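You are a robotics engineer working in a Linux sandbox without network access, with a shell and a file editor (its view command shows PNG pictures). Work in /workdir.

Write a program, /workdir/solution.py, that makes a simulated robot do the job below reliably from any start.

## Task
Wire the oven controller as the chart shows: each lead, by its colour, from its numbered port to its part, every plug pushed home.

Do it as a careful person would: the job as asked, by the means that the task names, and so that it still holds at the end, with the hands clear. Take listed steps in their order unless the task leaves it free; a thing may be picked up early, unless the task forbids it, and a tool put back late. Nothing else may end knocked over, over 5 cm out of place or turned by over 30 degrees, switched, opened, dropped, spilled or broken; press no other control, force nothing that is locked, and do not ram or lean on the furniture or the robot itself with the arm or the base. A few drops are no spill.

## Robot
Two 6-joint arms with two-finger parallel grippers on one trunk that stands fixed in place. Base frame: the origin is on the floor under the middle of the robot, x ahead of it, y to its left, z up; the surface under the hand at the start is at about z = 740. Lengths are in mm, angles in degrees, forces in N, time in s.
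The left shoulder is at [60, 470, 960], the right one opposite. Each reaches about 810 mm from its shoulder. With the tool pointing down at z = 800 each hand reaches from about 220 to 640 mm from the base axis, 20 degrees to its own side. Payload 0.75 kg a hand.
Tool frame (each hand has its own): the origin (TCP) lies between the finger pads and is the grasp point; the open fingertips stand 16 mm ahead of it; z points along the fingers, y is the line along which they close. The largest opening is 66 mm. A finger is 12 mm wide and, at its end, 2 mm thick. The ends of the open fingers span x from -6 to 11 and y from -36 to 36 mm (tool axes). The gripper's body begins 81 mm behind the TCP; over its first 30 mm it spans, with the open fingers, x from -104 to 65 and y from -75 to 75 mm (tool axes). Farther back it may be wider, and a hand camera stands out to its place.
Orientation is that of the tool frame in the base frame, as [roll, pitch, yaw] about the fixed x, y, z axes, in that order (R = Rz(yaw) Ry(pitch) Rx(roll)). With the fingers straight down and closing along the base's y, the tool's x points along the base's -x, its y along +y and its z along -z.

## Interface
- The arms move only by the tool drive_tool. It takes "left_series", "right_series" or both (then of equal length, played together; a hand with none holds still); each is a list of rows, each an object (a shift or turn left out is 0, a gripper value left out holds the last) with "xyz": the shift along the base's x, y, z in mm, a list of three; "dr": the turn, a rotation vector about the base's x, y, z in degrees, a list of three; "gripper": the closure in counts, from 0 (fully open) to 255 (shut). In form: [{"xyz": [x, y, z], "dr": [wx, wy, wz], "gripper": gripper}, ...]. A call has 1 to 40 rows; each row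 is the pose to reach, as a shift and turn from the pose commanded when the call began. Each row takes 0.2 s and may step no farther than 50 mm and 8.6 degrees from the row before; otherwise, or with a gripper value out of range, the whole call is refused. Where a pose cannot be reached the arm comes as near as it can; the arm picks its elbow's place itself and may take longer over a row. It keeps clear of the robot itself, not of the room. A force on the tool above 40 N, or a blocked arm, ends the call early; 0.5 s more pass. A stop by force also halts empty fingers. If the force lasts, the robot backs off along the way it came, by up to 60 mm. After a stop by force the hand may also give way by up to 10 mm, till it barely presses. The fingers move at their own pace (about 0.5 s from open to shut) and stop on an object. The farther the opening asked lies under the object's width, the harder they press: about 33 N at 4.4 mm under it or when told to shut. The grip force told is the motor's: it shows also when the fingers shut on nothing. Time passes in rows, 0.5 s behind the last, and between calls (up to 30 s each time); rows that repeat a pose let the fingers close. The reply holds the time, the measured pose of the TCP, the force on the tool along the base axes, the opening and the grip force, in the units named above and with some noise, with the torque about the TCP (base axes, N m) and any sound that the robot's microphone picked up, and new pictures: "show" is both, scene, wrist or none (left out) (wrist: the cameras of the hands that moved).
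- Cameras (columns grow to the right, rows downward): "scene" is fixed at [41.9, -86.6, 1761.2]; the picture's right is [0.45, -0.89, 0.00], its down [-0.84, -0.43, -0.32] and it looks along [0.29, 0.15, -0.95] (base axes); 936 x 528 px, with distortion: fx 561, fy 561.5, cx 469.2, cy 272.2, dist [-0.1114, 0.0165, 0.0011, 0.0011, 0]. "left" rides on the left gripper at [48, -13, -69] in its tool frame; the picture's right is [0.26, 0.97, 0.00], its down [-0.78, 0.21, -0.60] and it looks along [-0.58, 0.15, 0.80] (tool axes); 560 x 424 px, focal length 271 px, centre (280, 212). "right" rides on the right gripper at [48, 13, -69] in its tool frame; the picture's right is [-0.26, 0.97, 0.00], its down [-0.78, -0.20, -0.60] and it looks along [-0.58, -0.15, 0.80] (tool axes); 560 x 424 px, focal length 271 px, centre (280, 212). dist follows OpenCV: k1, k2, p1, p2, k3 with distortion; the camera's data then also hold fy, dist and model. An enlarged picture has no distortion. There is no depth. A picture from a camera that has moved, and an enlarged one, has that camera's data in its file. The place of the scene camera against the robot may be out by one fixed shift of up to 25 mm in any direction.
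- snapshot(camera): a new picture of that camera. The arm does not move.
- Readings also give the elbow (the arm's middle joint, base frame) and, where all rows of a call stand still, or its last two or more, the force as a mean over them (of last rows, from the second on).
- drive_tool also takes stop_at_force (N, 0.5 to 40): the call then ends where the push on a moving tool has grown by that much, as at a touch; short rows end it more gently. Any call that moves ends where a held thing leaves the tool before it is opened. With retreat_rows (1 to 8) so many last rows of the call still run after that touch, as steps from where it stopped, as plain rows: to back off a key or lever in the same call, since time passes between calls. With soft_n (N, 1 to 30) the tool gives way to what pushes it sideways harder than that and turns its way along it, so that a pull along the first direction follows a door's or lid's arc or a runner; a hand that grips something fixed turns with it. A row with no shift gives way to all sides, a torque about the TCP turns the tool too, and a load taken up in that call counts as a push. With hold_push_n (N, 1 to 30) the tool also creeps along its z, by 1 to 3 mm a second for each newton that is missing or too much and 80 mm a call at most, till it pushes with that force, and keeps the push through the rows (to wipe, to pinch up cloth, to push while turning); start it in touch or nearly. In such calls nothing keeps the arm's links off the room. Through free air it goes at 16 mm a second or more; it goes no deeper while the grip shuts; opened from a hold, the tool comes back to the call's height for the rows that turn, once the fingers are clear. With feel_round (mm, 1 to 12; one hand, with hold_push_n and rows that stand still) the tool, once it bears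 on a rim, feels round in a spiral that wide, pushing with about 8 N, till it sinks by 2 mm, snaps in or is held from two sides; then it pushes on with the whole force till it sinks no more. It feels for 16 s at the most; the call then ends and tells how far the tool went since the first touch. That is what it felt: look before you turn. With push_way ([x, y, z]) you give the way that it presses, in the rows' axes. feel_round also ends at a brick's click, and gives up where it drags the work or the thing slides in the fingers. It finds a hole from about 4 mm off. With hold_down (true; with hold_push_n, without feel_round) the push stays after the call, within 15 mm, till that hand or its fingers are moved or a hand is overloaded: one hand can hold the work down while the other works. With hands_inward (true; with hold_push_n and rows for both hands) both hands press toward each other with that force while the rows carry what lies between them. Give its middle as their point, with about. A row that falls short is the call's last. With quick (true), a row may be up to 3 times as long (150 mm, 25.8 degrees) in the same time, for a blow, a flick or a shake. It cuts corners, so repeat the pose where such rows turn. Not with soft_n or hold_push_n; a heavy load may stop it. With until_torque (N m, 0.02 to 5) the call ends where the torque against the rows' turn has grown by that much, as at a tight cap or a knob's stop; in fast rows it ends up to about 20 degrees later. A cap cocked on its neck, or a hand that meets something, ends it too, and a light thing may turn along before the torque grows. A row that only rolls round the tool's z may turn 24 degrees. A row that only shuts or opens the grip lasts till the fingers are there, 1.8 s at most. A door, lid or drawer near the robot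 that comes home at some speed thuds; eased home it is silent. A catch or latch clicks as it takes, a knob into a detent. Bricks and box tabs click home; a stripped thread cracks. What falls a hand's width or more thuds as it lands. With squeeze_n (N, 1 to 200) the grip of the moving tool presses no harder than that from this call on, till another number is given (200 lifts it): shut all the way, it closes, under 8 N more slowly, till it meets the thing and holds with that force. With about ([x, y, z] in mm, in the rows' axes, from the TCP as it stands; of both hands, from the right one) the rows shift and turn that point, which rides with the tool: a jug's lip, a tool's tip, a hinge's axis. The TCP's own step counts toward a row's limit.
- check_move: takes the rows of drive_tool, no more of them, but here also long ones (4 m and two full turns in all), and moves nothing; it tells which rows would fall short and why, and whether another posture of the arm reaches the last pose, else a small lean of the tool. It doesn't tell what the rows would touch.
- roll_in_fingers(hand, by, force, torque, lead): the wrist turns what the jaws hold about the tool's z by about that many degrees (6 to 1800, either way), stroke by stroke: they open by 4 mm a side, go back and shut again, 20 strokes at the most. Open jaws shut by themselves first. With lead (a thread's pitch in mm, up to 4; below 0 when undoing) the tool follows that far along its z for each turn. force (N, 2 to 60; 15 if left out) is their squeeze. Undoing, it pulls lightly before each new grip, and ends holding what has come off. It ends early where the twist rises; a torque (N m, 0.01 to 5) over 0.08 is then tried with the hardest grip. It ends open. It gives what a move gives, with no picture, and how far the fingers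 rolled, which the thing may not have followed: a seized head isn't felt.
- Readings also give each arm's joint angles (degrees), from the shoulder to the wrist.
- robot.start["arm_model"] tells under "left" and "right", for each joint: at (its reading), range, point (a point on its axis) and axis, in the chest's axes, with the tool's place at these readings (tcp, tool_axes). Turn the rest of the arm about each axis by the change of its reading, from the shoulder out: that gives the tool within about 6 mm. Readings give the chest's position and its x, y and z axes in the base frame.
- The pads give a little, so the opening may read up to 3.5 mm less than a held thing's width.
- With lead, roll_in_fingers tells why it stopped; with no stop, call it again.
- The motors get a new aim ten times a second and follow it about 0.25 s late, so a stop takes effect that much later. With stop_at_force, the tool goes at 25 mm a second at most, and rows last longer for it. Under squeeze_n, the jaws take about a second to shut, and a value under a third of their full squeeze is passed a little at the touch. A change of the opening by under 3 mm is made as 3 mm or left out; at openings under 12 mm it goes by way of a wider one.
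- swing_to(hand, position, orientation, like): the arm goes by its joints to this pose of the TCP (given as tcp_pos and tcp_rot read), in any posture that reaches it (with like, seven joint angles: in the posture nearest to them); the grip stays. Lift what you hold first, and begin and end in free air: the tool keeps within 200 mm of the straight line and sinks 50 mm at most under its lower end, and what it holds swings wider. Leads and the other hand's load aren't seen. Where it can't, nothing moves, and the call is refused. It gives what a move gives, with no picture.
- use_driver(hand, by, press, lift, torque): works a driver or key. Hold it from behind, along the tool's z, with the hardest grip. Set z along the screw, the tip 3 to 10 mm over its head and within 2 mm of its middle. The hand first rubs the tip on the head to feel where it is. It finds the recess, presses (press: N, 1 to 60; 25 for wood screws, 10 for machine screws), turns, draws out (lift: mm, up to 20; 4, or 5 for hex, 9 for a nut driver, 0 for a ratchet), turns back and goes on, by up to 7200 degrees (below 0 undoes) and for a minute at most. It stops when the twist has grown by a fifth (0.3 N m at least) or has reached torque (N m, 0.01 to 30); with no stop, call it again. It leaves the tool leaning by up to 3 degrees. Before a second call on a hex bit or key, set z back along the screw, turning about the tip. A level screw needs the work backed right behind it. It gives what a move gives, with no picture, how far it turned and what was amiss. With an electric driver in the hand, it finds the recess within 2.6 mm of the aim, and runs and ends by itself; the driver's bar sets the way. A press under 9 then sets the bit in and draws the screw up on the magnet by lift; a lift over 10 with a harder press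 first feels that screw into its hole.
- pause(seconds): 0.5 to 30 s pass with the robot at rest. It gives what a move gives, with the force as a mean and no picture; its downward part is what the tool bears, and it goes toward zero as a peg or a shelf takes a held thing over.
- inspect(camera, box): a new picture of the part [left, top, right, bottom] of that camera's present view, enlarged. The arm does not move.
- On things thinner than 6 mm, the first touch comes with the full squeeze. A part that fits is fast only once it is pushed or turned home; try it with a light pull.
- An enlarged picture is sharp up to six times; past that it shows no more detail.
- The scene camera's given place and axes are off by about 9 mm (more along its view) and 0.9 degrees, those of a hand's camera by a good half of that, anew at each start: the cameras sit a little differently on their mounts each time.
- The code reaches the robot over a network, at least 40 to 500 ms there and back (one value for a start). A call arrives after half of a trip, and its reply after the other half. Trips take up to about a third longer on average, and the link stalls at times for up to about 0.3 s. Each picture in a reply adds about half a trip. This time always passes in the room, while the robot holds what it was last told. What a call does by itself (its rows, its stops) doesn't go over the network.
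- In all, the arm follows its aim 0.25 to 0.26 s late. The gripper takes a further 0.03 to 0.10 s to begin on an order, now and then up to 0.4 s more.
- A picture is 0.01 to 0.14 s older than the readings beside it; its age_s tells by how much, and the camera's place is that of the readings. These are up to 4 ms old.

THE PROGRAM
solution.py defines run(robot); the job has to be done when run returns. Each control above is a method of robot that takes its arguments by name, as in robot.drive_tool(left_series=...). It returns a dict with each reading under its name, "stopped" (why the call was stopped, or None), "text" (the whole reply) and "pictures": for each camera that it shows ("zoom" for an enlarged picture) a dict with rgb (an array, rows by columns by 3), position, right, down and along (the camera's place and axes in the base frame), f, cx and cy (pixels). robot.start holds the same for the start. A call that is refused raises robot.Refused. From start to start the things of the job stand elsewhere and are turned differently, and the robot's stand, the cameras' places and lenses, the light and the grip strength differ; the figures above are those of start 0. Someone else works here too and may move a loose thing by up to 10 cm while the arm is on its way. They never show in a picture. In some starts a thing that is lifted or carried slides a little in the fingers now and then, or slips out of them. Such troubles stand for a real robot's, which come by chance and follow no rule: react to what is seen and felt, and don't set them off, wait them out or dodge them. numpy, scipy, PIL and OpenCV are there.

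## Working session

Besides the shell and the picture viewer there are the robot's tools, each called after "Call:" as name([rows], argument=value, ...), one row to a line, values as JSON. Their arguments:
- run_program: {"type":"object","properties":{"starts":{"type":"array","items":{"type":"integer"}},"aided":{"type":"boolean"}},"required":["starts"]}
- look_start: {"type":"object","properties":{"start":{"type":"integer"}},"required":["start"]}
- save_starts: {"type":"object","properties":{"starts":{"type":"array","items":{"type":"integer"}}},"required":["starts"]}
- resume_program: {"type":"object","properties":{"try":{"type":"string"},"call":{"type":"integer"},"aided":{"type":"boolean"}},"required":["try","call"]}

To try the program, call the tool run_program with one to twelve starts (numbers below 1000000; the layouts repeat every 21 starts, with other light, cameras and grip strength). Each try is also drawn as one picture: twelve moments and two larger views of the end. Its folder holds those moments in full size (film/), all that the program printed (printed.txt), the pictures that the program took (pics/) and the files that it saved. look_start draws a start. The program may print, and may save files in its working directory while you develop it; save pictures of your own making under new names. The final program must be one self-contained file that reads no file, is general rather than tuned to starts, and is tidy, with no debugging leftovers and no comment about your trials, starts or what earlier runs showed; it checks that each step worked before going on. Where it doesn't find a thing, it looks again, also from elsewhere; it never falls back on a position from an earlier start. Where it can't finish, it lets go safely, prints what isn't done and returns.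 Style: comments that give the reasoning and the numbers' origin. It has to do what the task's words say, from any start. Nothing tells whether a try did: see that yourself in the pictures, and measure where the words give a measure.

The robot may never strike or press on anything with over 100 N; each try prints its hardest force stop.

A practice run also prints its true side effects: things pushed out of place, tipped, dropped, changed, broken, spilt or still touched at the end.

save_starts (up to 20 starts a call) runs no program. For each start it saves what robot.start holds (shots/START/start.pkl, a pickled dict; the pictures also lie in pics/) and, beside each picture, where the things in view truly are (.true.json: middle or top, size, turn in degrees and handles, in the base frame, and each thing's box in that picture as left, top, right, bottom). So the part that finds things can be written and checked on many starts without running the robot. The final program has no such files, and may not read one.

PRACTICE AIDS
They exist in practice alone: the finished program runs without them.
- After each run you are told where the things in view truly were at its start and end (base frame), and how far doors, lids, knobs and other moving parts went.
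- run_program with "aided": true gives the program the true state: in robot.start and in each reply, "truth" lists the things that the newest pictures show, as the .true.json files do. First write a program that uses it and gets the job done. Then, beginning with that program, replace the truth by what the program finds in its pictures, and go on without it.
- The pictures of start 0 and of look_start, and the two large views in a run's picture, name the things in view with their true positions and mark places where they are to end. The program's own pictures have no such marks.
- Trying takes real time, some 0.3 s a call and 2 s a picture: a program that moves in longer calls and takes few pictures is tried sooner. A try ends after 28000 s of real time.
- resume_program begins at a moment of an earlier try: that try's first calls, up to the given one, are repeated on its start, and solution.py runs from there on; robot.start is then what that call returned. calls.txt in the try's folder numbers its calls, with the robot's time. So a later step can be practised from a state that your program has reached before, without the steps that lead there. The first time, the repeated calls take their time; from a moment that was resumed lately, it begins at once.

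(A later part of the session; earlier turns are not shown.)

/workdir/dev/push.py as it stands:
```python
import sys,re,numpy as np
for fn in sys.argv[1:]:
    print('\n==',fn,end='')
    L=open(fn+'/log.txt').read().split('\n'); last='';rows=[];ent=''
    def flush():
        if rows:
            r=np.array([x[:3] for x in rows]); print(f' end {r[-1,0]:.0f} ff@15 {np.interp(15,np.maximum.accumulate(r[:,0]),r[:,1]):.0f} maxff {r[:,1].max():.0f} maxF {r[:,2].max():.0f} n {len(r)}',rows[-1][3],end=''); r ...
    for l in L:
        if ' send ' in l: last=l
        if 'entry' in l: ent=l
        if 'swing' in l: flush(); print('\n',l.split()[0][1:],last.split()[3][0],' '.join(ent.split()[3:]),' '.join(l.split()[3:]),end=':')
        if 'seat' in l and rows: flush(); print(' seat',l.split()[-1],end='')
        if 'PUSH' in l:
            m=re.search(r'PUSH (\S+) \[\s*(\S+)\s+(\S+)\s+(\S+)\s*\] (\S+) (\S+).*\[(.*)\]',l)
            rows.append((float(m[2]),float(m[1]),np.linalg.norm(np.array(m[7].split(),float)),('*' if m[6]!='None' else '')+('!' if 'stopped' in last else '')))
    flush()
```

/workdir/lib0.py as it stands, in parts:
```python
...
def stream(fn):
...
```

Call:
run_program(starts=[21,23,24,26,27,29,30,31], aided=true)

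```text
start 21: the program ran to its end; ended at 1184 s after 860 calls; force stops 2, the hardest at 40 N; side effects: none; picture: runs/015_start21/film.png
truly, at the start (base frame, mm): red lead middle [321.0, 249.0, 744.0]; red plug middle [454.0, 271.0, 747.0], turned -90.0 degrees; red plug middle [443.0, 219.0, 747.0], turned -91.0 degrees; white lead middle [277.0, 137.0, 744.0]; white plug middle [406.0, 162.0, 747.0], turned -88.0 degrees; white plug middle [407.0, 108.0, 747.0], turned -93.0 degrees; blue lead middle [330.0, -5.0, 743.0]; blue plug middle [455.0, -54.0, 747.0], turned -118.0 degrees; blue plug middle [423.0, -89.0, 747.0], turned -123.0 degrees; yellow lead middle [301.0, -227.0, 743.0]; yellow plug middle [413.0, -156.0, 747.0], turned -69.0 degrees; yellow plug middle [432.0, -204.0, 747.0], turned -69.0 degrees; green lead middle [283.0, -357.0, 743.0]; green plug middle [382.0, -271.0, 747.0], turned -60.0 degrees; green plug middle [407.0, -316.0, 747.0], turned -60.0 degrees
truly, at the end (base frame, mm): red lead middle [429.0, -158.0, 773.0]; red plug middle [491.0, -280.0, 780.0], turned -91.0 degrees; white lead middle [400.0, -214.0, 757.0]; white plug middle [491.0, -375.0, 780.0], turned -90.0 degrees; blue lead middle [378.0, -38.0, 755.0]; blue plug middle [491.0, 100.0, 780.0], turned -90.0 degrees; blue plug middle [490.0, -175.0, 780.0], turned -90.0 degrees; yellow lead middle [379.0, 55.0, 758.0]; yellow plug middle [491.0, 205.0, 780.0], turned -91.0 degrees; green lead middle [376.0, 193.0, 757.0]; green plug middle [491.0, 330.0, 780.0], turned -90.0 degrees; green plug middle [491.0, 60.0, 780.0], turned -90.0 degrees
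Trying again: the right hand was held back
All ten plugs are home.

start 23: the program ran to its end; ended at 1345 s after 886 calls; force stops 0; side effects: none; picture: runs/015_start23/film.png
truly, at the start (base frame, mm): red lead middle [336.0, 285.0, 743.0]; red plug middle [442.0, 362.0, 747.0], turned -66.0 degrees; red plug middle [463.0, 315.0, 747.0], turned -66.0 degrees; white lead middle [301.0, 149.0, 743.0]; white plug middle [433.0, 143.0, 747.0], turned -104.0 degrees; white plug middle [421.0, 92.0, 747.0], turned -104.0 degrees; blue lead middle [323.0, -70.0, 743.0]; blue plug middle [444.0, -25.0, 747.0], turned -79.0 degrees; blue plug middle [455.0, -76.0, 747.0], turned -84.0 degrees; yellow lead middle [363.0, -197.0, 744.0]; yellow plug middle [496.0, -193.0, 747.0], turned -99.0 degrees; yellow plug middle [487.0, -244.0, 747.0], turned -101.0 degrees; green lead middle [326.0, -288.0, 744.0]; green plug middle [447.0, -332.0, 747.0], turned -120.0 degrees; green plug middle [422.0, -378.0, 747.0], turned -120.0 degrees
truly, at the end (base frame, mm): red lead middle [432.0, -128.0, 757.0]; red plug middle [540.0, 20.0, 780.0], turned -90.0 degrees; red plug middle [541.0, -280.0, 780.0], turned -90.0 degrees; white lead middle [433.0, -218.0, 756.0]; white plug middle [541.0, -60.0, 780.0], turned -90.0 degrees; white plug middle [540.0, -375.0, 780.0], turned -90.0 degrees; blue lead middle [429.0, -36.0, 755.0]; blue plug middle [541.0, 100.0, 780.0], turned -90.0 degrees; blue plug middle [540.0, -175.0, 780.0], turned -90.0 degrees; yellow lead middle [485.0, 136.0, 781.0]; yellow plug middle [540.0, 205.0, 780.0], turned -90.0 degrees; yellow plug middle [541.0, -20.0, 780.0], turned -90.0 degrees; green lead middle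 [468.0, 196.0, 770.0]; green plug middle [541.0, 330.0, 780.0], turned -90.0 degrees; green plug middle [540.0, 60.0, 780.0], turned -89.0 degrees
All ten plugs are home.

start 24: the program ran to its end; ended at 1189 s after 948 calls; force stops 2, the hardest at 40 N; side effects: none; picture: runs/015_start24/film.png
truly, at the start (base frame, mm): red lead middle [323.0, 383.0, 743.0]; red plug middle [453.0, 390.0, 747.0], turned -98.0 degrees; red plug middle [446.0, 339.0, 747.0], turned -98.0 degrees; white lead middle [321.0, 132.0, 743.0]; white plug middle [423.0, 207.0, 747.0], turned -62.0 degrees; white plug middle [452.0, 171.0, 747.0], turned -67.0 degrees; blue lead middle [281.0, 3.0, 743.0]; blue plug middle [407.0, -4.0, 747.0], turned -106.0 degrees; blue plug middle [402.0, -57.0, 747.0], turned -106.0 degrees; yellow lead middle [323.0, -122.0, 743.0]; yellow plug middle [454.0, -144.0, 747.0], turned -111.0 degrees; yellow plug middle [435.0, -192.0, 747.0], turned -111.0 degrees; green lead middle [306.0, -307.0, 743.0]; green plug middle [436.0, -307.0, 747.0], turned -102.0 degrees; green plug middle [426.0, -358.0, 747.0], turned -102.0 degrees
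truly, at the end (base frame, mm): red lead middle [382.0, -128.0, 759.0]; red plug middle [491.0, 20.0, 780.0], turned -90.0 degrees; red plug middle [491.0, -280.0, 780.0], turned -90.0 degrees; white lead middle [383.0, -218.0, 756.0]; white plug middle [490.0, -60.0, 780.0], turned -90.0 degrees; white plug middle [491.0, -375.0, 780.0], turned -90.0 degrees; blue lead middle [379.0, -38.0, 755.0]; blue plug middle [491.0, 100.0, 780.0], turned -90.0 degrees; blue plug middle [491.0, -175.0, 780.0], turned -90.0 degrees; yellow lead middle [367.0, 92.0, 756.0]; yellow plug middle [491.0, 205.0, 780.0], turned -90.0 degrees; yellow plug middle [491.0, -20.0, 780.0], turned -90.0 degrees; green lead middle [408.0, 176.0, 768.0]; green plug middle [491.0, 330.0, 780.0], turned 90.0 degrees; green plug middle [491.0, 60.0, 780.0], turned -90.0 degrees
All ten plugs are home.

start 26: the program ran to its end; ended at 1200 s after 787 calls; force stops 1, the hardest at 40 N; side effects: none; picture: runs/015_start26/film.png
truly, at the start (base frame, mm): red lead middle [310.0, 274.0, 744.0]; red plug middle [438.0, 301.0, 747.0], turned -89.0 degrees; red plug middle [439.0, 249.0, 747.0], turned -91.0 degrees; white lead middle [328.0, 194.0, 743.0]; white plug middle [460.0, 184.0, 747.0], turned -105.0 degrees; white plug middle [446.0, 134.0, 747.0], turned -105.0 degrees; blue lead middle [320.0, -49.0, 743.0]; blue plug middle [447.0, -20.0, 747.0], turned -89.0 degrees; blue plug middle [448.0, -72.0, 747.0], turned -89.0 degrees; yellow lead middle [265.0, -182.0, 743.0]; yellow plug middle [394.0, -146.0, 747.0], turned -87.0 degrees; yellow plug middle [396.0, -197.0, 747.0], turned -85.0 degrees; green lead middle [305.0, -227.0, 744.0]; green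 plug middle [433.0, -247.0, 747.0], turned -107.0 degrees; green plug middle [419.0, -293.0, 747.0], turned -114.0 degrees
truly, at the end (base frame, mm): red lead middle [381.0, -127.0, 758.0]; red plug middle [491.0, 20.0, 780.0], turned -90.0 degrees; red plug middle [490.0, -280.0, 780.0], turned -90.0 degrees; white lead middle [384.0, -218.0, 756.0]; white plug middle [491.0, -60.0, 780.0], turned -90.0 degrees; white plug middle [491.0, -375.0, 780.0], turned -90.0 degrees; blue lead middle [379.0, -31.0, 755.0]; blue plug middle [490.0, 100.0, 780.0], turned -90.0 degrees; blue plug middle [491.0, -175.0, 780.0], turned -90.0 degrees; yellow lead middle [399.0, 131.0, 779.0]; yellow plug middle [491.0, 205.0, 780.0], turned -90.0 degrees; yellow plug middle [491.0, -20.0, 780.0], turned -90.0 degrees; green lead middle [415.0, 192.0, 796.0]; green plug middle [491.0, 330.0, 780.0], turned -90.0 degrees
Trying again: the yellow plug has shifted too far in the fingers
All ten plugs are home.

start 27: the program ran to its end; ended at 1031 s after 823 calls; force stops 0; side effects: none; picture: runs/015_start27/film.png
truly, at the start (base frame, mm): red lead middle [337.0, 392.0, 743.0]; red plug middle [457.0, 341.0, 747.0], turned -125.0 degrees; red plug middle [428.0, 298.0, 747.0], turned -125.0 degrees; white lead middle [330.0, 144.0, 743.0]; white plug middle [461.0, 161.0, 747.0], turned -94.0 degrees; white plug middle [458.0, 109.0, 747.0], turned -94.0 degrees; blue lead middle [268.0, -43.0, 743.0]; blue plug middle [388.0, 8.0, 747.0], turned -78.0 degrees; blue plug middle [399.0, -43.0, 747.0], turned -79.0 degrees; yellow lead middle [281.0, -162.0, 743.0]; yellow plug middle [412.0, -111.0, 747.0], turned -72.0 degrees; yellow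 plug middle [407.0, -165.0, 747.0], turned -84.0 degrees; green lead middle [344.0, -306.0, 743.0]; green plug middle [465.0, -354.0, 747.0], turned -123.0 degrees; green plug middle [439.0, -395.0, 747.0], turned -122.0 degrees
truly, at the end (base frame, mm): red lead middle [381.0, -128.0, 758.0]; red plug middle [490.0, 20.0, 780.0], turned -90.0 degrees; red plug middle [489.0, -280.0, 780.0], turned -90.0 degrees; white lead middle [383.0, -218.0, 756.0]; white plug middle [490.0, -60.0, 780.0], turned -90.0 degrees; white plug middle [491.0, -375.0, 780.0], turned -90.0 degrees; blue lead middle [378.0, -39.0, 755.0]; blue plug middle [491.0, 100.0, 780.0], turned -90.0 degrees; blue plug middle [490.0, -175.0, 780.0], turned -90.0 degrees; yellow lead middle [367.0, 90.0, 756.0]; yellow plug middle [491.0, 205.0, 780.0], turned -90.0 degrees; yellow plug middle [491.0, -20.0, 780.0], turned -90.0 degrees; green lead middle [374.0, 193.0, 758.0]; green plug middle [490.0, 330.0, 780.0], turned -90.0 degrees; green plug middle [490.0, 60.0, 780.0], turned -90.0 degrees
Trying again: the green plug does not sit well in the fingers
All ten plugs are home.

start 29: the program ran to its end; ended at 999 s after 768 calls; force stops 1, the hardest at 44 N; side effects: none; picture: runs/015_start29/film.png
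truly, at the start (base frame, mm): red lead middle [282.0, 313.0, 742.0]; red plug middle [412.0, 324.0, 747.0], turned -97.0 degrees; red plug middle [406.0, 272.0, 747.0], turned -97.0 degrees; white lead middle [366.0, 175.0, 743.0]; white plug middle [493.0, 137.0, 747.0], turned -118.0 degrees; white plug middle [468.0, 91.0, 747.0], turned -118.0 degrees; blue lead middle [337.0, -44.0, 743.0]; blue plug middle [449.0, 24.0, 747.0], turned -70.0 degrees; blue plug middle [466.0, -25.0, 747.0], turned -70.0 degrees; yellow lead middle [360.0, -188.0, 743.0]; yellow plug middle [486.0, -147.0, 747.0], turned -83.0 degrees; yellow plug middle [493.0, -197.0, 747.0], turned -88.0 degrees; green lead middle [379.0, -246.0, 744.0]; green plug middle [509.0, -251.0, 747.0], turned -103.0 degrees; green plug middle [497.0, -302.0, 747.0], turned -102.0 degrees
truly, at the end (base frame, mm): red lead middle [431.0, -129.0, 757.0]; red plug middle [541.0, 20.0, 780.0], turned -90.0 degrees; red plug middle [540.0, -280.0, 780.0], turned -90.0 degrees; white lead middle [433.0, -216.0, 756.0]; white plug middle [541.0, -60.0, 780.0], turned -90.0 degrees; white plug middle [540.0, -375.0, 780.0], turned -90.0 degrees; blue lead middle [429.0, -33.0, 755.0]; blue plug middle [541.0, 100.0, 780.0], turned -90.0 degrees; blue plug middle [541.0, -175.0, 780.0], turned -90.0 degrees; yellow lead middle [502.0, 127.0, 782.0]; yellow plug middle [541.0, -20.0, 780.0], turned -91.0 degrees; green lead middle [498.0, 153.0, 780.0]; green plug middle [540.0, 60.0, 780.0], turned 90.0 degrees; green plug middle [541.0, 330.0, 780.0], turned -88.0 degrees
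All ten plugs are home.

start 30: the program ran to its end; ended at 929 s after 741 calls; force stops 0; side effects: none; picture: runs/015_start30/film.png
truly, at the start (base frame, mm): red lead middle [359.0, 435.0, 743.0]; red plug middle [488.0, 455.0, 747.0], turned -93.0 degrees; red plug middle [485.0, 403.0, 747.0], turned -93.0 degrees; white lead middle [305.0, 213.0, 744.0]; white plug middle [437.0, 208.0, 747.0], turned -103.0 degrees; white plug middle [426.0, 159.0, 747.0], turned -104.0 degrees; blue lead middle [369.0, 110.0, 743.0]; blue plug middle [497.0, 83.0, 747.0], turned -113.0 degrees; blue plug middle [476.0, 35.0, 747.0], turned -113.0 degrees; yellow lead middle [338.0, -47.0, 743.0]; yellow plug middle [466.0, -82.0, 747.0], turned -117.0 degrees; yellow plug middle [442.0, -129.0, 747.0], turned -117.0 degrees; green lead middle [325.0, -187.0, 743.0]; green plug middle [455.0, -190.0, 747.0], turned -103.0 degrees; green plug middle [444.0, -241.0, 747.0], turned -103.0 degrees
truly, at the end (base frame, mm): red lead middle [432.0, -28.0, 758.0]; red plug middle [541.0, 120.0, 780.0], turned -90.0 degrees; white lead middle [434.0, -115.0, 756.0]; blue lead middle [428.0, 60.0, 755.0]; blue plug middle [541.0, 200.0, 780.0], turned -90.0 degrees; yellow lead middle [417.0, 192.0, 757.0]; yellow plug middle [541.0, 305.0, 780.0], turned -90.0 degrees; green lead middle [425.0, 293.0, 758.0]; green plug middle [539.0, 430.0, 780.0], turned -90.0 degrees; green plug middle [541.0, 160.0, 780.0], turned -90.0 degrees
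All ten plugs are home.

start 31: the program ran to its end; ended at 1020 s after 820 calls; force stops 1, the hardest at 40 N; side effects: none; picture: runs/015_start31/film.png
truly, at the start (base frame, mm): red lead middle [352.0, 430.0, 743.0]; red plug middle [470.0, 375.0, 747.0], turned -104.0 degrees; white lead middle [350.0, 281.0, 743.0]; white plug middle [480.0, 258.0, 747.0], turned -111.0 degrees; white plug middle [461.0, 210.0, 747.0], turned -111.0 degrees; blue lead middle [362.0, 21.0, 743.0]; blue plug middle [469.0, 97.0, 747.0], turned -66.0 degrees; blue plug middle [490.0, 49.0, 747.0], turned -66.0 degrees; yellow lead middle [303.0, -169.0, 743.0]; yellow plug middle [393.0, -72.0, 747.0], turned -54.0 degrees; yellow plug middle [423.0, -114.0, 747.0], turned -54.0 degrees; green lead middle [295.0, -321.0, 743.0]; green plug middle [394.0, -236.0, 747.0], turned -61.0 degrees; green plug middle [419.0, -281.0, 747.0], turned -61.0 degrees
truly, at the end (base frame, mm): red lead middle [432.0, -77.0, 758.0]; red plug middle [540.0, 70.0, 780.0], turned -90.0 degrees; white lead middle [434.0, -165.0, 756.0]; white plug middle [541.0, -10.0, 780.0], turned -90.0 degrees; white plug middle [540.0, -325.0, 780.0], turned -90.0 degrees; blue lead middle [428.0, 10.0, 755.0]; blue plug middle [541.0, 150.0, 780.0], turned -90.0 degrees; blue plug middle [541.0, -125.0, 780.0], turned -90.0 degrees; yellow lead middle [425.0, 124.0, 762.0]; yellow plug middle [541.0, 255.0, 780.0], turned -90.0 degrees; yellow plug middle [541.0, 30.0, 780.0], turned -90.0 degrees; green lead middle [425.0, 243.0, 757.0]; green plug middle [539.0, 380.0, 780.0], turned -90.0 degrees; green plug middle [541.0, 110.0, 780.0], turned -90.0 degrees
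All ten plugs are home.
```

```bash
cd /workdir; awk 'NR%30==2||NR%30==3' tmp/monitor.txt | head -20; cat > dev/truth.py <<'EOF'
import sys; sys.path.insert(0,'.'); from lib0 import *
for run in sys.argv[1:]:
    T=stream(f'{run}/tape.pkl'); hist={}
    for n,(name,kw,r) in enumerate(T):
        for t in r.get('truth') or []:
            if 'plug' in t['name'] and abs(t['middle'][2]-780)<1.5 and min(abs(t['middle'][0]-490),abs(t['middle'][0]-540))<12:
                h=hist.setdefault((t['name'][0],round(t['middle'][1]/5)*5),[])
                if not h or abs(h[-1][1]-t['middle'][0])>.15: h.append((n,t['middle'][0]))
    print(run,*[f"\n   {k} {v}" for k,v in hist.items()])
EOF
python - <<'EOF'
import sys; sys.path.insert(0,'/workdir'); from lib0 import *
T=stream('/workdir/runs/015_start27/tape.pkl')
for n in range(len(T)-1,0,-1):
    if T[n][2].get('truth') and T[n][2]['pictures']: print(n,T[n][2]['truth'][:3]); break
EOF
```

```text
Mem:            3984         293        3614          13         295        3691
 02:30:38 up  1:20,  0 users,  load average: 0.35, 0.27, 0.16
Mem:            3984        1344        2510          13         350        2640
 02:35:38 up  1:25,  0 users,  load average: 0.07, 0.28, 0.21
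Mem:            3984        1329        2442          13         437        2655
 02:40:38 up  1:30,  0 users,  load average: 0.11, 0.24, 0.21
Mem:            3984        1402        2299          13         509        2582
 02:45:38 up  1:35,  0 users,  load average: 0.25, 0.20, 0.19
Mem:            3984        1467        2153          13         593        2517
 02:50:38 up  1:40,  0 users,  load average: 0.49, 0.31, 0.22
Mem:            3984        1403        2347          13         465        2581
 02:55:38 up  1:45,  0 users,  load average: 0.25, 0.26, 0.21
Mem:            3984        1117        2648          13         450        2867
 03:00:38 up  1:50,  0 users,  load average: 0.26, 0.20, 0.19
Mem:            3984         740        3062          13         414        3244
 03:05:39 up  1:55,  0 users,  load average: 0.10, 0.14, 0.16
Mem:            3984         336        3352          13         526        3648
 03:10:39 up  2:00,  0 users,  load average: 0.02, 0.07, 0.12
822 [{'name': 'red lead', 'centre': [381.0, -128.0, 758.0], 'corners': [[382.0, -10.0, 757.0], [386.0, -243.0, 758.0], [457.0, -280.0, 780.0], [458.0, 20.0, 780.0]], 'top_z': 780.0}, {'name': 'red plug', 'centre': [490.0, 20.0, 780.0], 'size': [14.0, 14.0, 68.0], 'yaw': -90.0, 'tilt': 90, 'foot_top_z': [772.0, 788.0]}, {'name': 'white lead', 'centre': [383.0, -218.0, 756.0], 'corners': [[388.0, -94.0, 760.0], [376.0, -329.0, 752.0], [459.0, -375.0, 780.0], [458.0, -60.0, 780.0]], 'top_z': 780.0}]
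```

View /workdir/runs/015_start27/film.png

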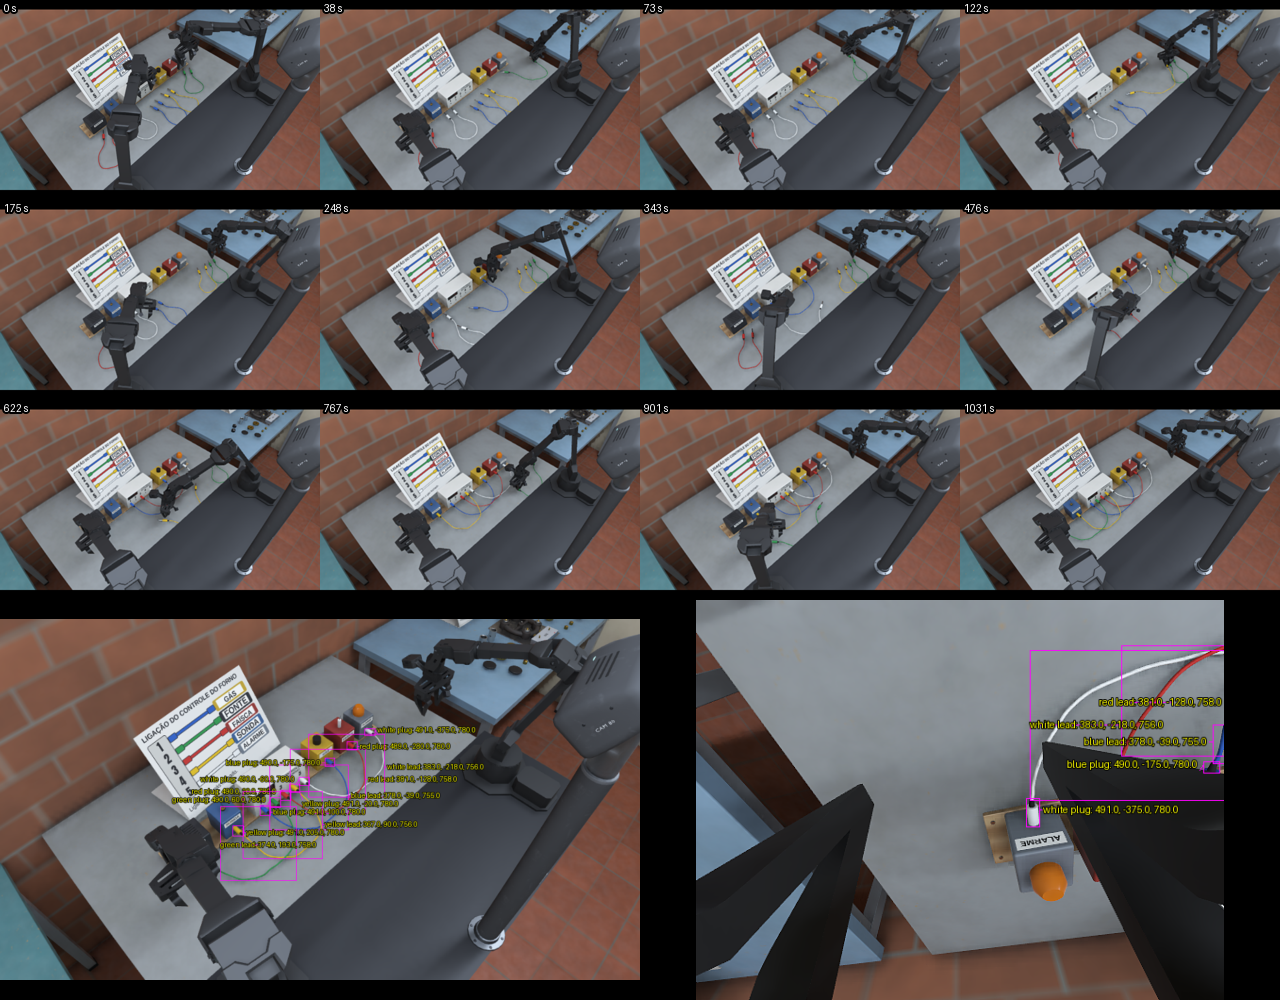

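```bash
cd /workdir && sed -i "s/'middle'/'centre'/g" dev/truth.py && python dev/truth.py runs/015_start27 runs/015_start30 runs/015_start31 runs/015_start29| cut -c1-200; python dev/push.py runs/015_* | cut -c1-170
```

```text
runs/015_start27 
   ('b', -175) [(189, 479.0), (190, 480.0), (191, 481.0), (194, 484.0), (195, 490.0)] 
   ('b', 100) [(248, 481.0), (249, 487.0), (250, 491.0)] 
   ('w', -375) [(314, 479.0), (318, 480.0), (319, 481.0), (320, 484.0), (321, 485.0), (322, 488.0), (323, 491.0)] 
   ('w', -60) [(359, 481.0), (360, 486.0), (361, 490.0)] 
   ('r', 20) [(413, 479.0), (418, 484.0), (419, 490.0)] 
   ('r', -280) [(477, 480.0), (478, 486.0), (479, 488.0), (480, 489.0)] 
   ('y', -20) [(556, 479.0), (557, 480.0), (561, 484.0), (562, 487.0), (563, 489.0), (564, 491.0)] 
   ('y', 205) [(594, 479.0), (595, 480.0), (596, 481.0), (597, 485.0), (598, 486.0), (600, 489.0), (601, 491.0)] 
   ('g', 60) [(764, 481.0), (765, 486.0), (766, 490.0)] 
   ('g', 330) [(797, 480.0), (798, 482.0), (799, 483.0), (800, 485.0), (801, 487.0), (802, 488.0), (803, 490.0)]
runs/015_start30 
   ('b', -75) [(186, 494.0), (188, 501.0), (197, 529.0), (198, 531.0), (202, 535.0), (203, 539.0), (204, 540.0)] 
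   ('b', 200) [(221, 490.0), (225, 500.0), (235, 529.0), (239, 530.0), (240, 533.0), (241, 535.0), (242, 539.0), (243, 541.0)] 
   ('w', 40) [(281, 499.0), (293, 529.0), (295, 530.0), (296, 532.0), (298, 536.0), (299, 541.0)] 
   ('w', -275) [(319, 500.0), (333, 531.0), (334, 536.0), (335, 541.0)] 
   ('r', 120) [(405, 495.0), (407, 500.0), (419, 530.0), (421, 531.0), (422, 532.0), (423, 534.0), (425, 538.0), (426, 541.0)] 
   ('r', -180) [(446, 499.0), (457, 529.0), (458, 530.0), (459, 533.0), (461, 535.0), (462, 538.0), (463, 541.0)] 
   ('y', 80) [(532, 489.0), (534, 496.0), (536, 500.0), (552, 533.0), (553, 539.0), (554, 541.0)] 
   ('y', 305) [(571, 495.0), (573, 500.0), (585, 531.0), (586, 534.0), (587, 535.0), (590, 538.0), (591, 541.0)] 
   ('g', 160) [(667, 489.0), (669, 495.0), (671, 500.0), (681, 529.0), (682, 531.0), (683, 532.0), (684, 534.0), (685, 536.0), (686, 541.0)] 
   ('g', 430) [(701, 490.0), (703, 496.0), (705, 500.0), (715, 530.0), (717, 531.0), (718, 534.0), (719, 536.0), (720, 537.0), (721, 539.0)]
runs/015_start31 
   ('b', -125) [(141, 499.0), (153, 529.0), (154, 532.0), (155, 536.0), (156, 541.0)] 
   ('b', 150) [(174, 497.0), (176, 499.0), (190, 529.0), (191, 533.0), (192, 539.0), (193, 541.0)] 
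   ('w', -5) [(228, 498.0)] 
   ('w', -10) [(230, 500.0), (242, 529.0), (244, 530.0), (247, 531.0), (251, 535.0), (268, 537.0), (269, 540.0), (270, 541.0)] 
   ('w', -325) [(284, 490.0), (301, 530.0), (302, 531.0), (303, 534.0), (304, 538.0), (306, 540.0)] 
   ('r', 70) [(371, 486.0), (373, 493.0), (375, 499.0), (387, 529.0), (390, 530.0), (391, 535.0), (392, 538.0), (393, 540.0)] 
   ('r', -230) [(411, 494.0), (413, 500.0), (422, 529.0), (424, 530.0), (425, 531.0), (426, 532.0), (427, 537.0), (428, 541.0)] 
   ('y', 30) [(546, 487.0), (548, 496.0), (550, 500.0), (560, 529.0), (561, 530.0), (565, 531.0), (569, 534.0), (570, 539.0), (571, 541.0)] 
   ('y', 255) [(623, 499.0), (634, 530.0), (636, 531.0), (637, 534.0), (638, 539.0), (639, 541.0)] 
   ('g', 110) [(756, 529.0), (757, 530.0), (760, 531.0), (761, 536.0), (762, 541.0)] 
   ('g', 380) [(779, 496.0), (781, 500.0), (792, 529.0), (796, 530.0), (797, 533.0), (798, 539.0)]
runs/015_start29 
   ('b', -175) [(193, 490.0), (197, 499.0), (207, 529.0), (208, 530.0), (209, 531.0), (210, 532.0), (212, 537.0), (215, 541.0)] 
   ('b', 100) [(234, 496.0), (236, 499.0), (252, 532.0), (253, 537.0), (254, 541.0)] 
   ('w', -375) [(302, 487.0), (306, 500.0), (316, 529.0), (320, 532.0), (321, 538.0), (323, 540.0)] 
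   ('w', -60) [(338, 489.0), (342, 499.0), (373, 529.0), (375, 530.0), (376, 534.0), (377, 538.0), (378, 541.0)] 
   ('r', 20) [(415, 497.0), (417, 500.0), (435, 535.0), (436, 541.0)] 
   ('r', -280) [(456, 498.0), (467, 529.0), (468, 530.0), (469, 531.0), (471, 534.0), (472, 539.0), (473, 540.0)] 
   ('y', -20) [(562, 494.0), (564, 500.0), (576, 529.0), (577, 530.0), (580, 531.0), (581, 537.0), (582, 540.0), (583, 541.0)] 
   ('y', 205) [(598, 488.0), (600, 494.0), (602, 499.0), (615, 529.0), (616, 530.0), (617, 532.0), (618, 535.0), (619, 536.0), (620, 540.0)] 
   ('g', 330) [(676, 495.0), (678, 500.0), (689, 530.0), (693, 533.0), (694, 538.0), (697, 541.0)] 
   ('g', 60) [(725, 490.0), (727, 494.0), (729, 499.0), (739, 529.0), (740, 530.0), (744, 534.0), (745, 537.0), (746, 540.0)]

== runs/015_start21
 193 r GAS 0.01 0 (0.25, 0.42) 15.48: end 33 ff@15 9 maxff 22 maxF 25 n 17 * seat 0.88
 267 l port 1 0.13 0 (0, 0.42) 20.15: end 31 ff@15 6 maxff 27 maxF 28 n 16 * seat -0.93
 345 r port 4 0.61 7 (0.25, 0) 22.52: end 33 ff@15 8 maxff 26 maxF 32 n 17 * seat -0.06
 384 l SONDA 0.02 0 (-0.5, 0) 19.93: end 34 ff@15 10 maxff 23 maxF 27 n 18 * seat 0.03
 480 r ALARME 0.27 -7 (0.5, 0.42) 11.84: end 32 ff@15 5 maxff 15 maxF 24 n 14 * seat 0.36
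 530 r port 5 0.19 7 (0.25, 0.2) 21.14: end 31 ff@15 10 maxff 20 maxF 23 n 16 * seat 0.52
 586 l port 3 1.3 -14 (-0.25, 0.42) 18.02: end 17 ff@15 31 maxff 34 maxF 30 n 16 ! seat 15.73
 612 l port 3 1.3 -14 (-0.25, 0) 21.25: end 27 ff@15 7 maxff 30 maxF 29 n 9 * seat -0.28
 690 r FAISCA 0.65 -7 (0.5, 0.42) 12.15: end 33 ff@15 5 maxff 17 maxF 26 n 15 * seat 0.27
 781 l port 2 0.32 -7 (-0.25, 0.2) 19.44: end 32 ff@15 11 maxff 32 maxF 34 n 19 * seat -0.34
 821 l FONTE 0.23 7 (-0.5, 0.2) 16.29: end 32 ff@15 5 maxff 19 maxF 28 n 16 * seat -0.5
== runs/015_start23
 169 l port 1 0.2 -7 (-0.5, 0) 17.75: end 33 ff@15 11 maxff 29 maxF 35 n 18 * seat -1.03
 210 r GAS 0.02 0 (0.5, 0) 18.04: end 32 ff@15 20 maxff 29 maxF 28 n 18 * seat -0.21
 284 r ALARME 0.16 -7 (0.25, 0.42) 8.0: end 32 ff@15 3 maxff 14 maxF 28 n 14 * seat 1.07
 322 r port 5 0.56 7 (0.25, 0.42) 16.83: end 0 ff@15 8 maxff 8 maxF 24 n 4 
 334 r port 5 0.29 7 (0.25, 0.2) 21.05: end 0 ff@15 7 maxff 7 maxF 25 n 4 
 346 r port 5 0.59 7 (0.25, 0.42) 16.88: end 31 ff@15 10 maxff 19 maxF 23 n 17 * seat 0.01
 447 l port 3 1.88 -14 (-0.25, 0.42) 15.88: end 31 ff@15 4 maxff 23 maxF 26 n 16 * seat -0.2
 485 r FAISCA 0.16 0 (0.25, 0.42) 14.01: end 0 ff@15 10 maxff 10 maxF 26 n 4 
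 497 r FAISCA 0.13 0 (0.25, 0.42) 14.0: end 35 ff@15 8 maxff 18 maxF 27 n 17 * seat -0.11
 633 r port 4 1.76 7 (0, 0.42) 19.09: end 31 ff@15 7 maxff 17 maxF 36 n 16 * seat -0.61
 671 l SONDA 0.01 0 (-0.5, 0.2) 18.1: end 30 ff@15 7 maxff 16 maxF 20 n 16 * seat 1.03
 804 l FONTE 0.16 7 (-0.5, 0.2) 10.54: end 31 ff@15 9 maxff 24 maxF 31 n 17 * seat -0.65
 845 l port 2 1.0 0 (-0.25, 0.2) 19.31: end 30 ff@15 6 maxff 21 maxF 37 n 16 * seat 0.99
== runs/015_start24
 166 r GAS 0.01 0 (0.25, 0.42) 14.28: end 33 ff@15 4 maxff 20 maxF 23 n 16 * seat -0.17
 204 l port 1 0.02 0 (0, 0.42) 20.24: end 32 ff@15 4 maxff 23 maxF 23 n 15 * seat -0.35
 257 r port 4 0.89 7 (0.25, 0) 22.39: end 21 ff@15 5 maxff 37 maxF 36 n 19 ! seat 10.01
 286 r port 4 0.89 7 (0.25, 0) 21.95: end 28 ff@15 0 maxff 35 maxF 36 n 10 *! seat 0.24
 318 l SONDA 0.01 0 (-0.5, 0) 15.01: end 32 ff@15 12 maxff 20 maxF 27 n 16 * seat 0.1
 390 r ALARME 0.47 -7 (0, 0.42) 23.69: end 31 ff@15 5 maxff 20 maxF 25 n 15 * seat -0.01
 440 r port 5 0.24 7 (0.25, 0.2) 16.5: end 29 ff@15 7 maxff 13 maxF 19 n 13 * seat 1.04
 620 l port 3 0.6 -7 (-0.25, 0) 22.53: end 31 ff@15 6 maxff 19 maxF 26 n 16 * seat -0.34
 658 r FAISCA 0.08 0 (0.25, 0.42) 9.47: end 33 ff@15 7 maxff 21 maxF 25 n 17 * seat -0.47
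 852 r port 2 4.46 14 (0.25, 0) 27.39: end 31 ff@15 6 maxff 8 maxF 29 n 13 * seat 0.35
 909 l FONTE 0.17 7 (-0.5, 0.2) 15.29: end 33 ff@15 14 maxff 16 maxF 26 n 16 * seat 0.11
== runs/015_start26
 172 l port 1 0.0 0 (-0.25, 0.2) 18.56: end 30 ff@15 4 maxff 16 maxF 19 n 15 * seat 0.84
 209 r GAS 0.07 0 (0.25, 0.42) 14.66: end 32 ff@15 6 maxff 20 maxF 23 n 16 * seat -0.39
 281 r ALARME 0.25 -7 (0.5, 0.42) 10.24: end 33 ff@15 8 maxff 26 maxF 33 n 17 * seat -0.33
 320 r port 5 0.3 7 (0.25, 0.2) 21.4: end 31 ff@15 7 maxff 14 maxF 20 n 15 * seat 0.46
 393 l port 3 0.74 -7 (-0.25, 0) 22.48: end 30 ff@15 6 maxff 18 maxF 23 n 14 * seat -0.58
 429 r FAISCA 0.02 0 (0.5, 0.42) 14.78: end 31 ff@15 6 maxff 17 maxF 21 n 16 * seat 0.64
 530 r port 4 1.19 7 (0.25, 0) 22.27: end 32 ff@15 5 maxff 33 maxF 37 n 19 *! seat -0.74
 592 l SONDA 0.07 0 (-0.5, 0) 16.14: end 32 ff@15 8 maxff 23 maxF 29 n 17 * seat -0.36
 686 l port 2 0.24 -7 (-0.25, 0.2) 21.47: end 32 ff@15 8 maxff 22 maxF 29 n 16 * seat -0.18
 747 l FONTE 0.16 7 (-0.5, 0.2) 15.16: end 33 ff@15 9 maxff 23 maxF 27 n 17 * seat -0.43
== runs/015_start27
 177 r GAS 0.02 0 (0.25, 0.42) 14.65: end 30 ff@15 7 maxff 20 maxF 30 n 15 * seat 0.73
 231 l port 1 0.21 0 (0, 0.42) 20.15: end 32 ff@15 8 maxff 24 maxF 31 n 16 * seat -0.51
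 303 r ALARME 0.24 -7 (0.5, 0.42) 15.07: end 36 ff@15 5 maxff 19 maxF 26 n 17 * seat 0.45
 341 r port 5 0.43 7 (0, 0.42) 19.93: end 30 ff@15 9 maxff 26 maxF 26 n 17 * seat 0.18
 401 l port 3 0.86 -14 (-0.25, 0.2) 21.12: end 30 ff@15 5 maxff 22 maxF 32 n 15 * seat 0.78
 463 r FAISCA 0.06 0 (0.5, 0.42) 14.76: end 31 ff@15 4 maxff 15 maxF 21 n 14 * seat 0.92
 545 r port 4 0.82 7 (0.25, 0) 22.54: end 31 ff@15 6 maxff 19 maxF 32 n 16 * seat -0.28
 583 l SONDA 0.18 0 (-0.25, 0.2) 13.4: end 32 ff@15 3 maxff 13 maxF 22 n 15 * seat 0.15
 749 l port 2 0.93 -7 (0, 0.42) 19.96: end 30 ff@15 6 maxff 18 maxF 23 n 14 * seat 1.16
 785 l FONTE 0.26 7 (-0.5, 0.2) 13.84: end 31 ff@15 4 maxff 14 maxF 23 n 15 * seat 0.84
== runs/015_start29
 196 r GAS 0.0 0 (0.5, 0) 14.77: end 33 ff@15 5 maxff 18 maxF 26 n 16 * seat -0.24
 235 l port 1 0.54 -7 (-0.25, 0.2) 16.8: end 32 ff@15 18 maxff 23 maxF 22 n 16 * seat -0.27
 305 r ALARME 0.26 -7 (0.5, 0.42) 14.19: end 32 ff@15 3 maxff 16 maxF 26 n 15 * seat 1.05
 341 r port 5 0.61 7 (0.25, 0.2) 20.63: end 18 ff@15 5 maxff 34 maxF 36 n 17 ! seat 12.01
 368 r port 5 0.61 7 (0, 0.42) 19.26: end 28 ff@15 0 maxff 13 maxF 18 n 6 * seat -0.1
 416 l port 3 1.75 -14 (-0.25, 0.2) 20.3: end 31 ff@15 4 maxff 30 maxF 35 n 17 * seat -0.86
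 455 r FAISCA 0.07 0 (0.25, 0.42) 13.95: end 30 ff@15 3 maxff 17 maxF 22 n 15 * seat 1.22
 563 r port 4 3.69 14 (0.25, 0.2) 19.93: end 31 ff@15 9 maxff 23 maxF 28 n 16 * seat -0.41
 601 l SONDA 0.05 0 (-0.5, 0.2) 13.65: end 30 ff@15 8 maxff 20 maxF 21 n 16 * seat 0.51
 677 l FONTE 0.0 0 (-0.25, 0.42) 15.9: end 34 ff@15 4 maxff 17 maxF 25 n 17 * seat 0.39
 728 l port 2 0.97 -7 (-0.25, 0.2) 20.82: end 31 ff@15 6 maxff 17 maxF 29 n 15 * seat 0.46
== runs/015_start30
 187 r GAS 0.65 7 (0.25, 0.2) 19.71: end 30 ff@15 4 maxff 16 maxF 22 n 14 * seat 1.04
 224 l port 1 0.02 0 (-0.5, 0.42) 13.02: end 36 ff@15 3 maxff 16 maxF 30 n 16 * seat -0.03
 280 l port 5 1.02 -14 (-0.25, 0.2) 20.41: end 31 ff@15 6 maxff 20 maxF 21 n 16 * seat -0.68
 318 r ALARME 0.0 0 (0.5, 0.2) 13.07: end 31 ff@15 14 maxff 16 maxF 17 n 14 * seat -0.25
 406 l port 3 0.04 0 (-0.25, 0.2) 15.13: end 31 ff@15 7 maxff 23 maxF 25 n 17 * seat 0.0
 445 r FAISCA 0.05 0 (0.5, 0) 17.29: end 30 ff@15 7 maxff 14 maxF 19 n 15 * seat -0.34
 535 l port 4 0.41 -7 (-0.25, 0.42) 16.17: end 32 ff@15 3 maxff 22 maxF 24 n 16 * seat -1.04
 572 l SONDA 0.01 0 (-0.25, 0.42) 7.93: end 34 ff@15 8 maxff 17 maxF 25 n 16 * seat -0.19
 670 l port 2 0.1 0 (-0.5, 0) 21.28: end 30 ff@15 3 maxff 10 maxF 18 n 13 * seat 0.07
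 704 l FONTE 0.85 14 (-0.5, 0.42) 14.51: end 31 ff@15 3 maxff 10 maxF 17 n 14 * seat 1.22
== runs/015_start31
 140 r GAS 0.24 0 (0.25, 0.2) 16.3: end 30 ff@15 4 maxff 12 maxF 19 n 13 * seat 0.13
 175 l port 1 0.02 0 (-0.25, 0.2) 13.66: end 32 ff@15 10 maxff 17 maxF 19 n 15 * seat 0.07
 229 l port 5 2.51 -21 (-0.25, 0.2) 19.73: end 27 ff@15 9 maxff 35 maxF 38 n 19 ! seat 4.54
 259 r port 5 2.51 -21 (0.25, 0.2) 17.05: end 28 ff@15 0 maxff 20 maxF 18 n 6 * seat -0.01
 287 r ALARME 0.02 0 (0.25, 0.42) 13.14: end 32 ff@15 7 maxff 16 maxF 27 n 16 * seat 0.55
 374 l port 3 0.41 -7 (-0.25, 0.2) 20.77: end 30 ff@15 8 maxff 21 maxF 25 n 16 * seat 0.99
 412 r FAISCA 0.05 0 (0.5, 0.2) 18.18: end 30 ff@15 1 maxff 11 maxF 17 n 13 * seat -0.63
 549 l port 4 1.2 -7 (-0.25, 0.2) 18.63: end 35 ff@15 5 maxff 27 maxF 40 n 19 * seat 0.24
 622 l SONDA 0.16 7 (-0.5, 0.2) 16.89: end 31 ff@15 3 maxff 14 maxF 16 n 14 * seat -0.1
 744 l port 2 0.26 -7 (-0.5, 0) 22.19: end 31 ff@15 4 maxff 19 maxF 26 n 15 * seat -0.01
 780 l FONTE 0.57 7 (-0.5, 0.42) 15.07: end 30 ff@15 4 maxff 21 maxF 27 n 15 * seat 1.45
```

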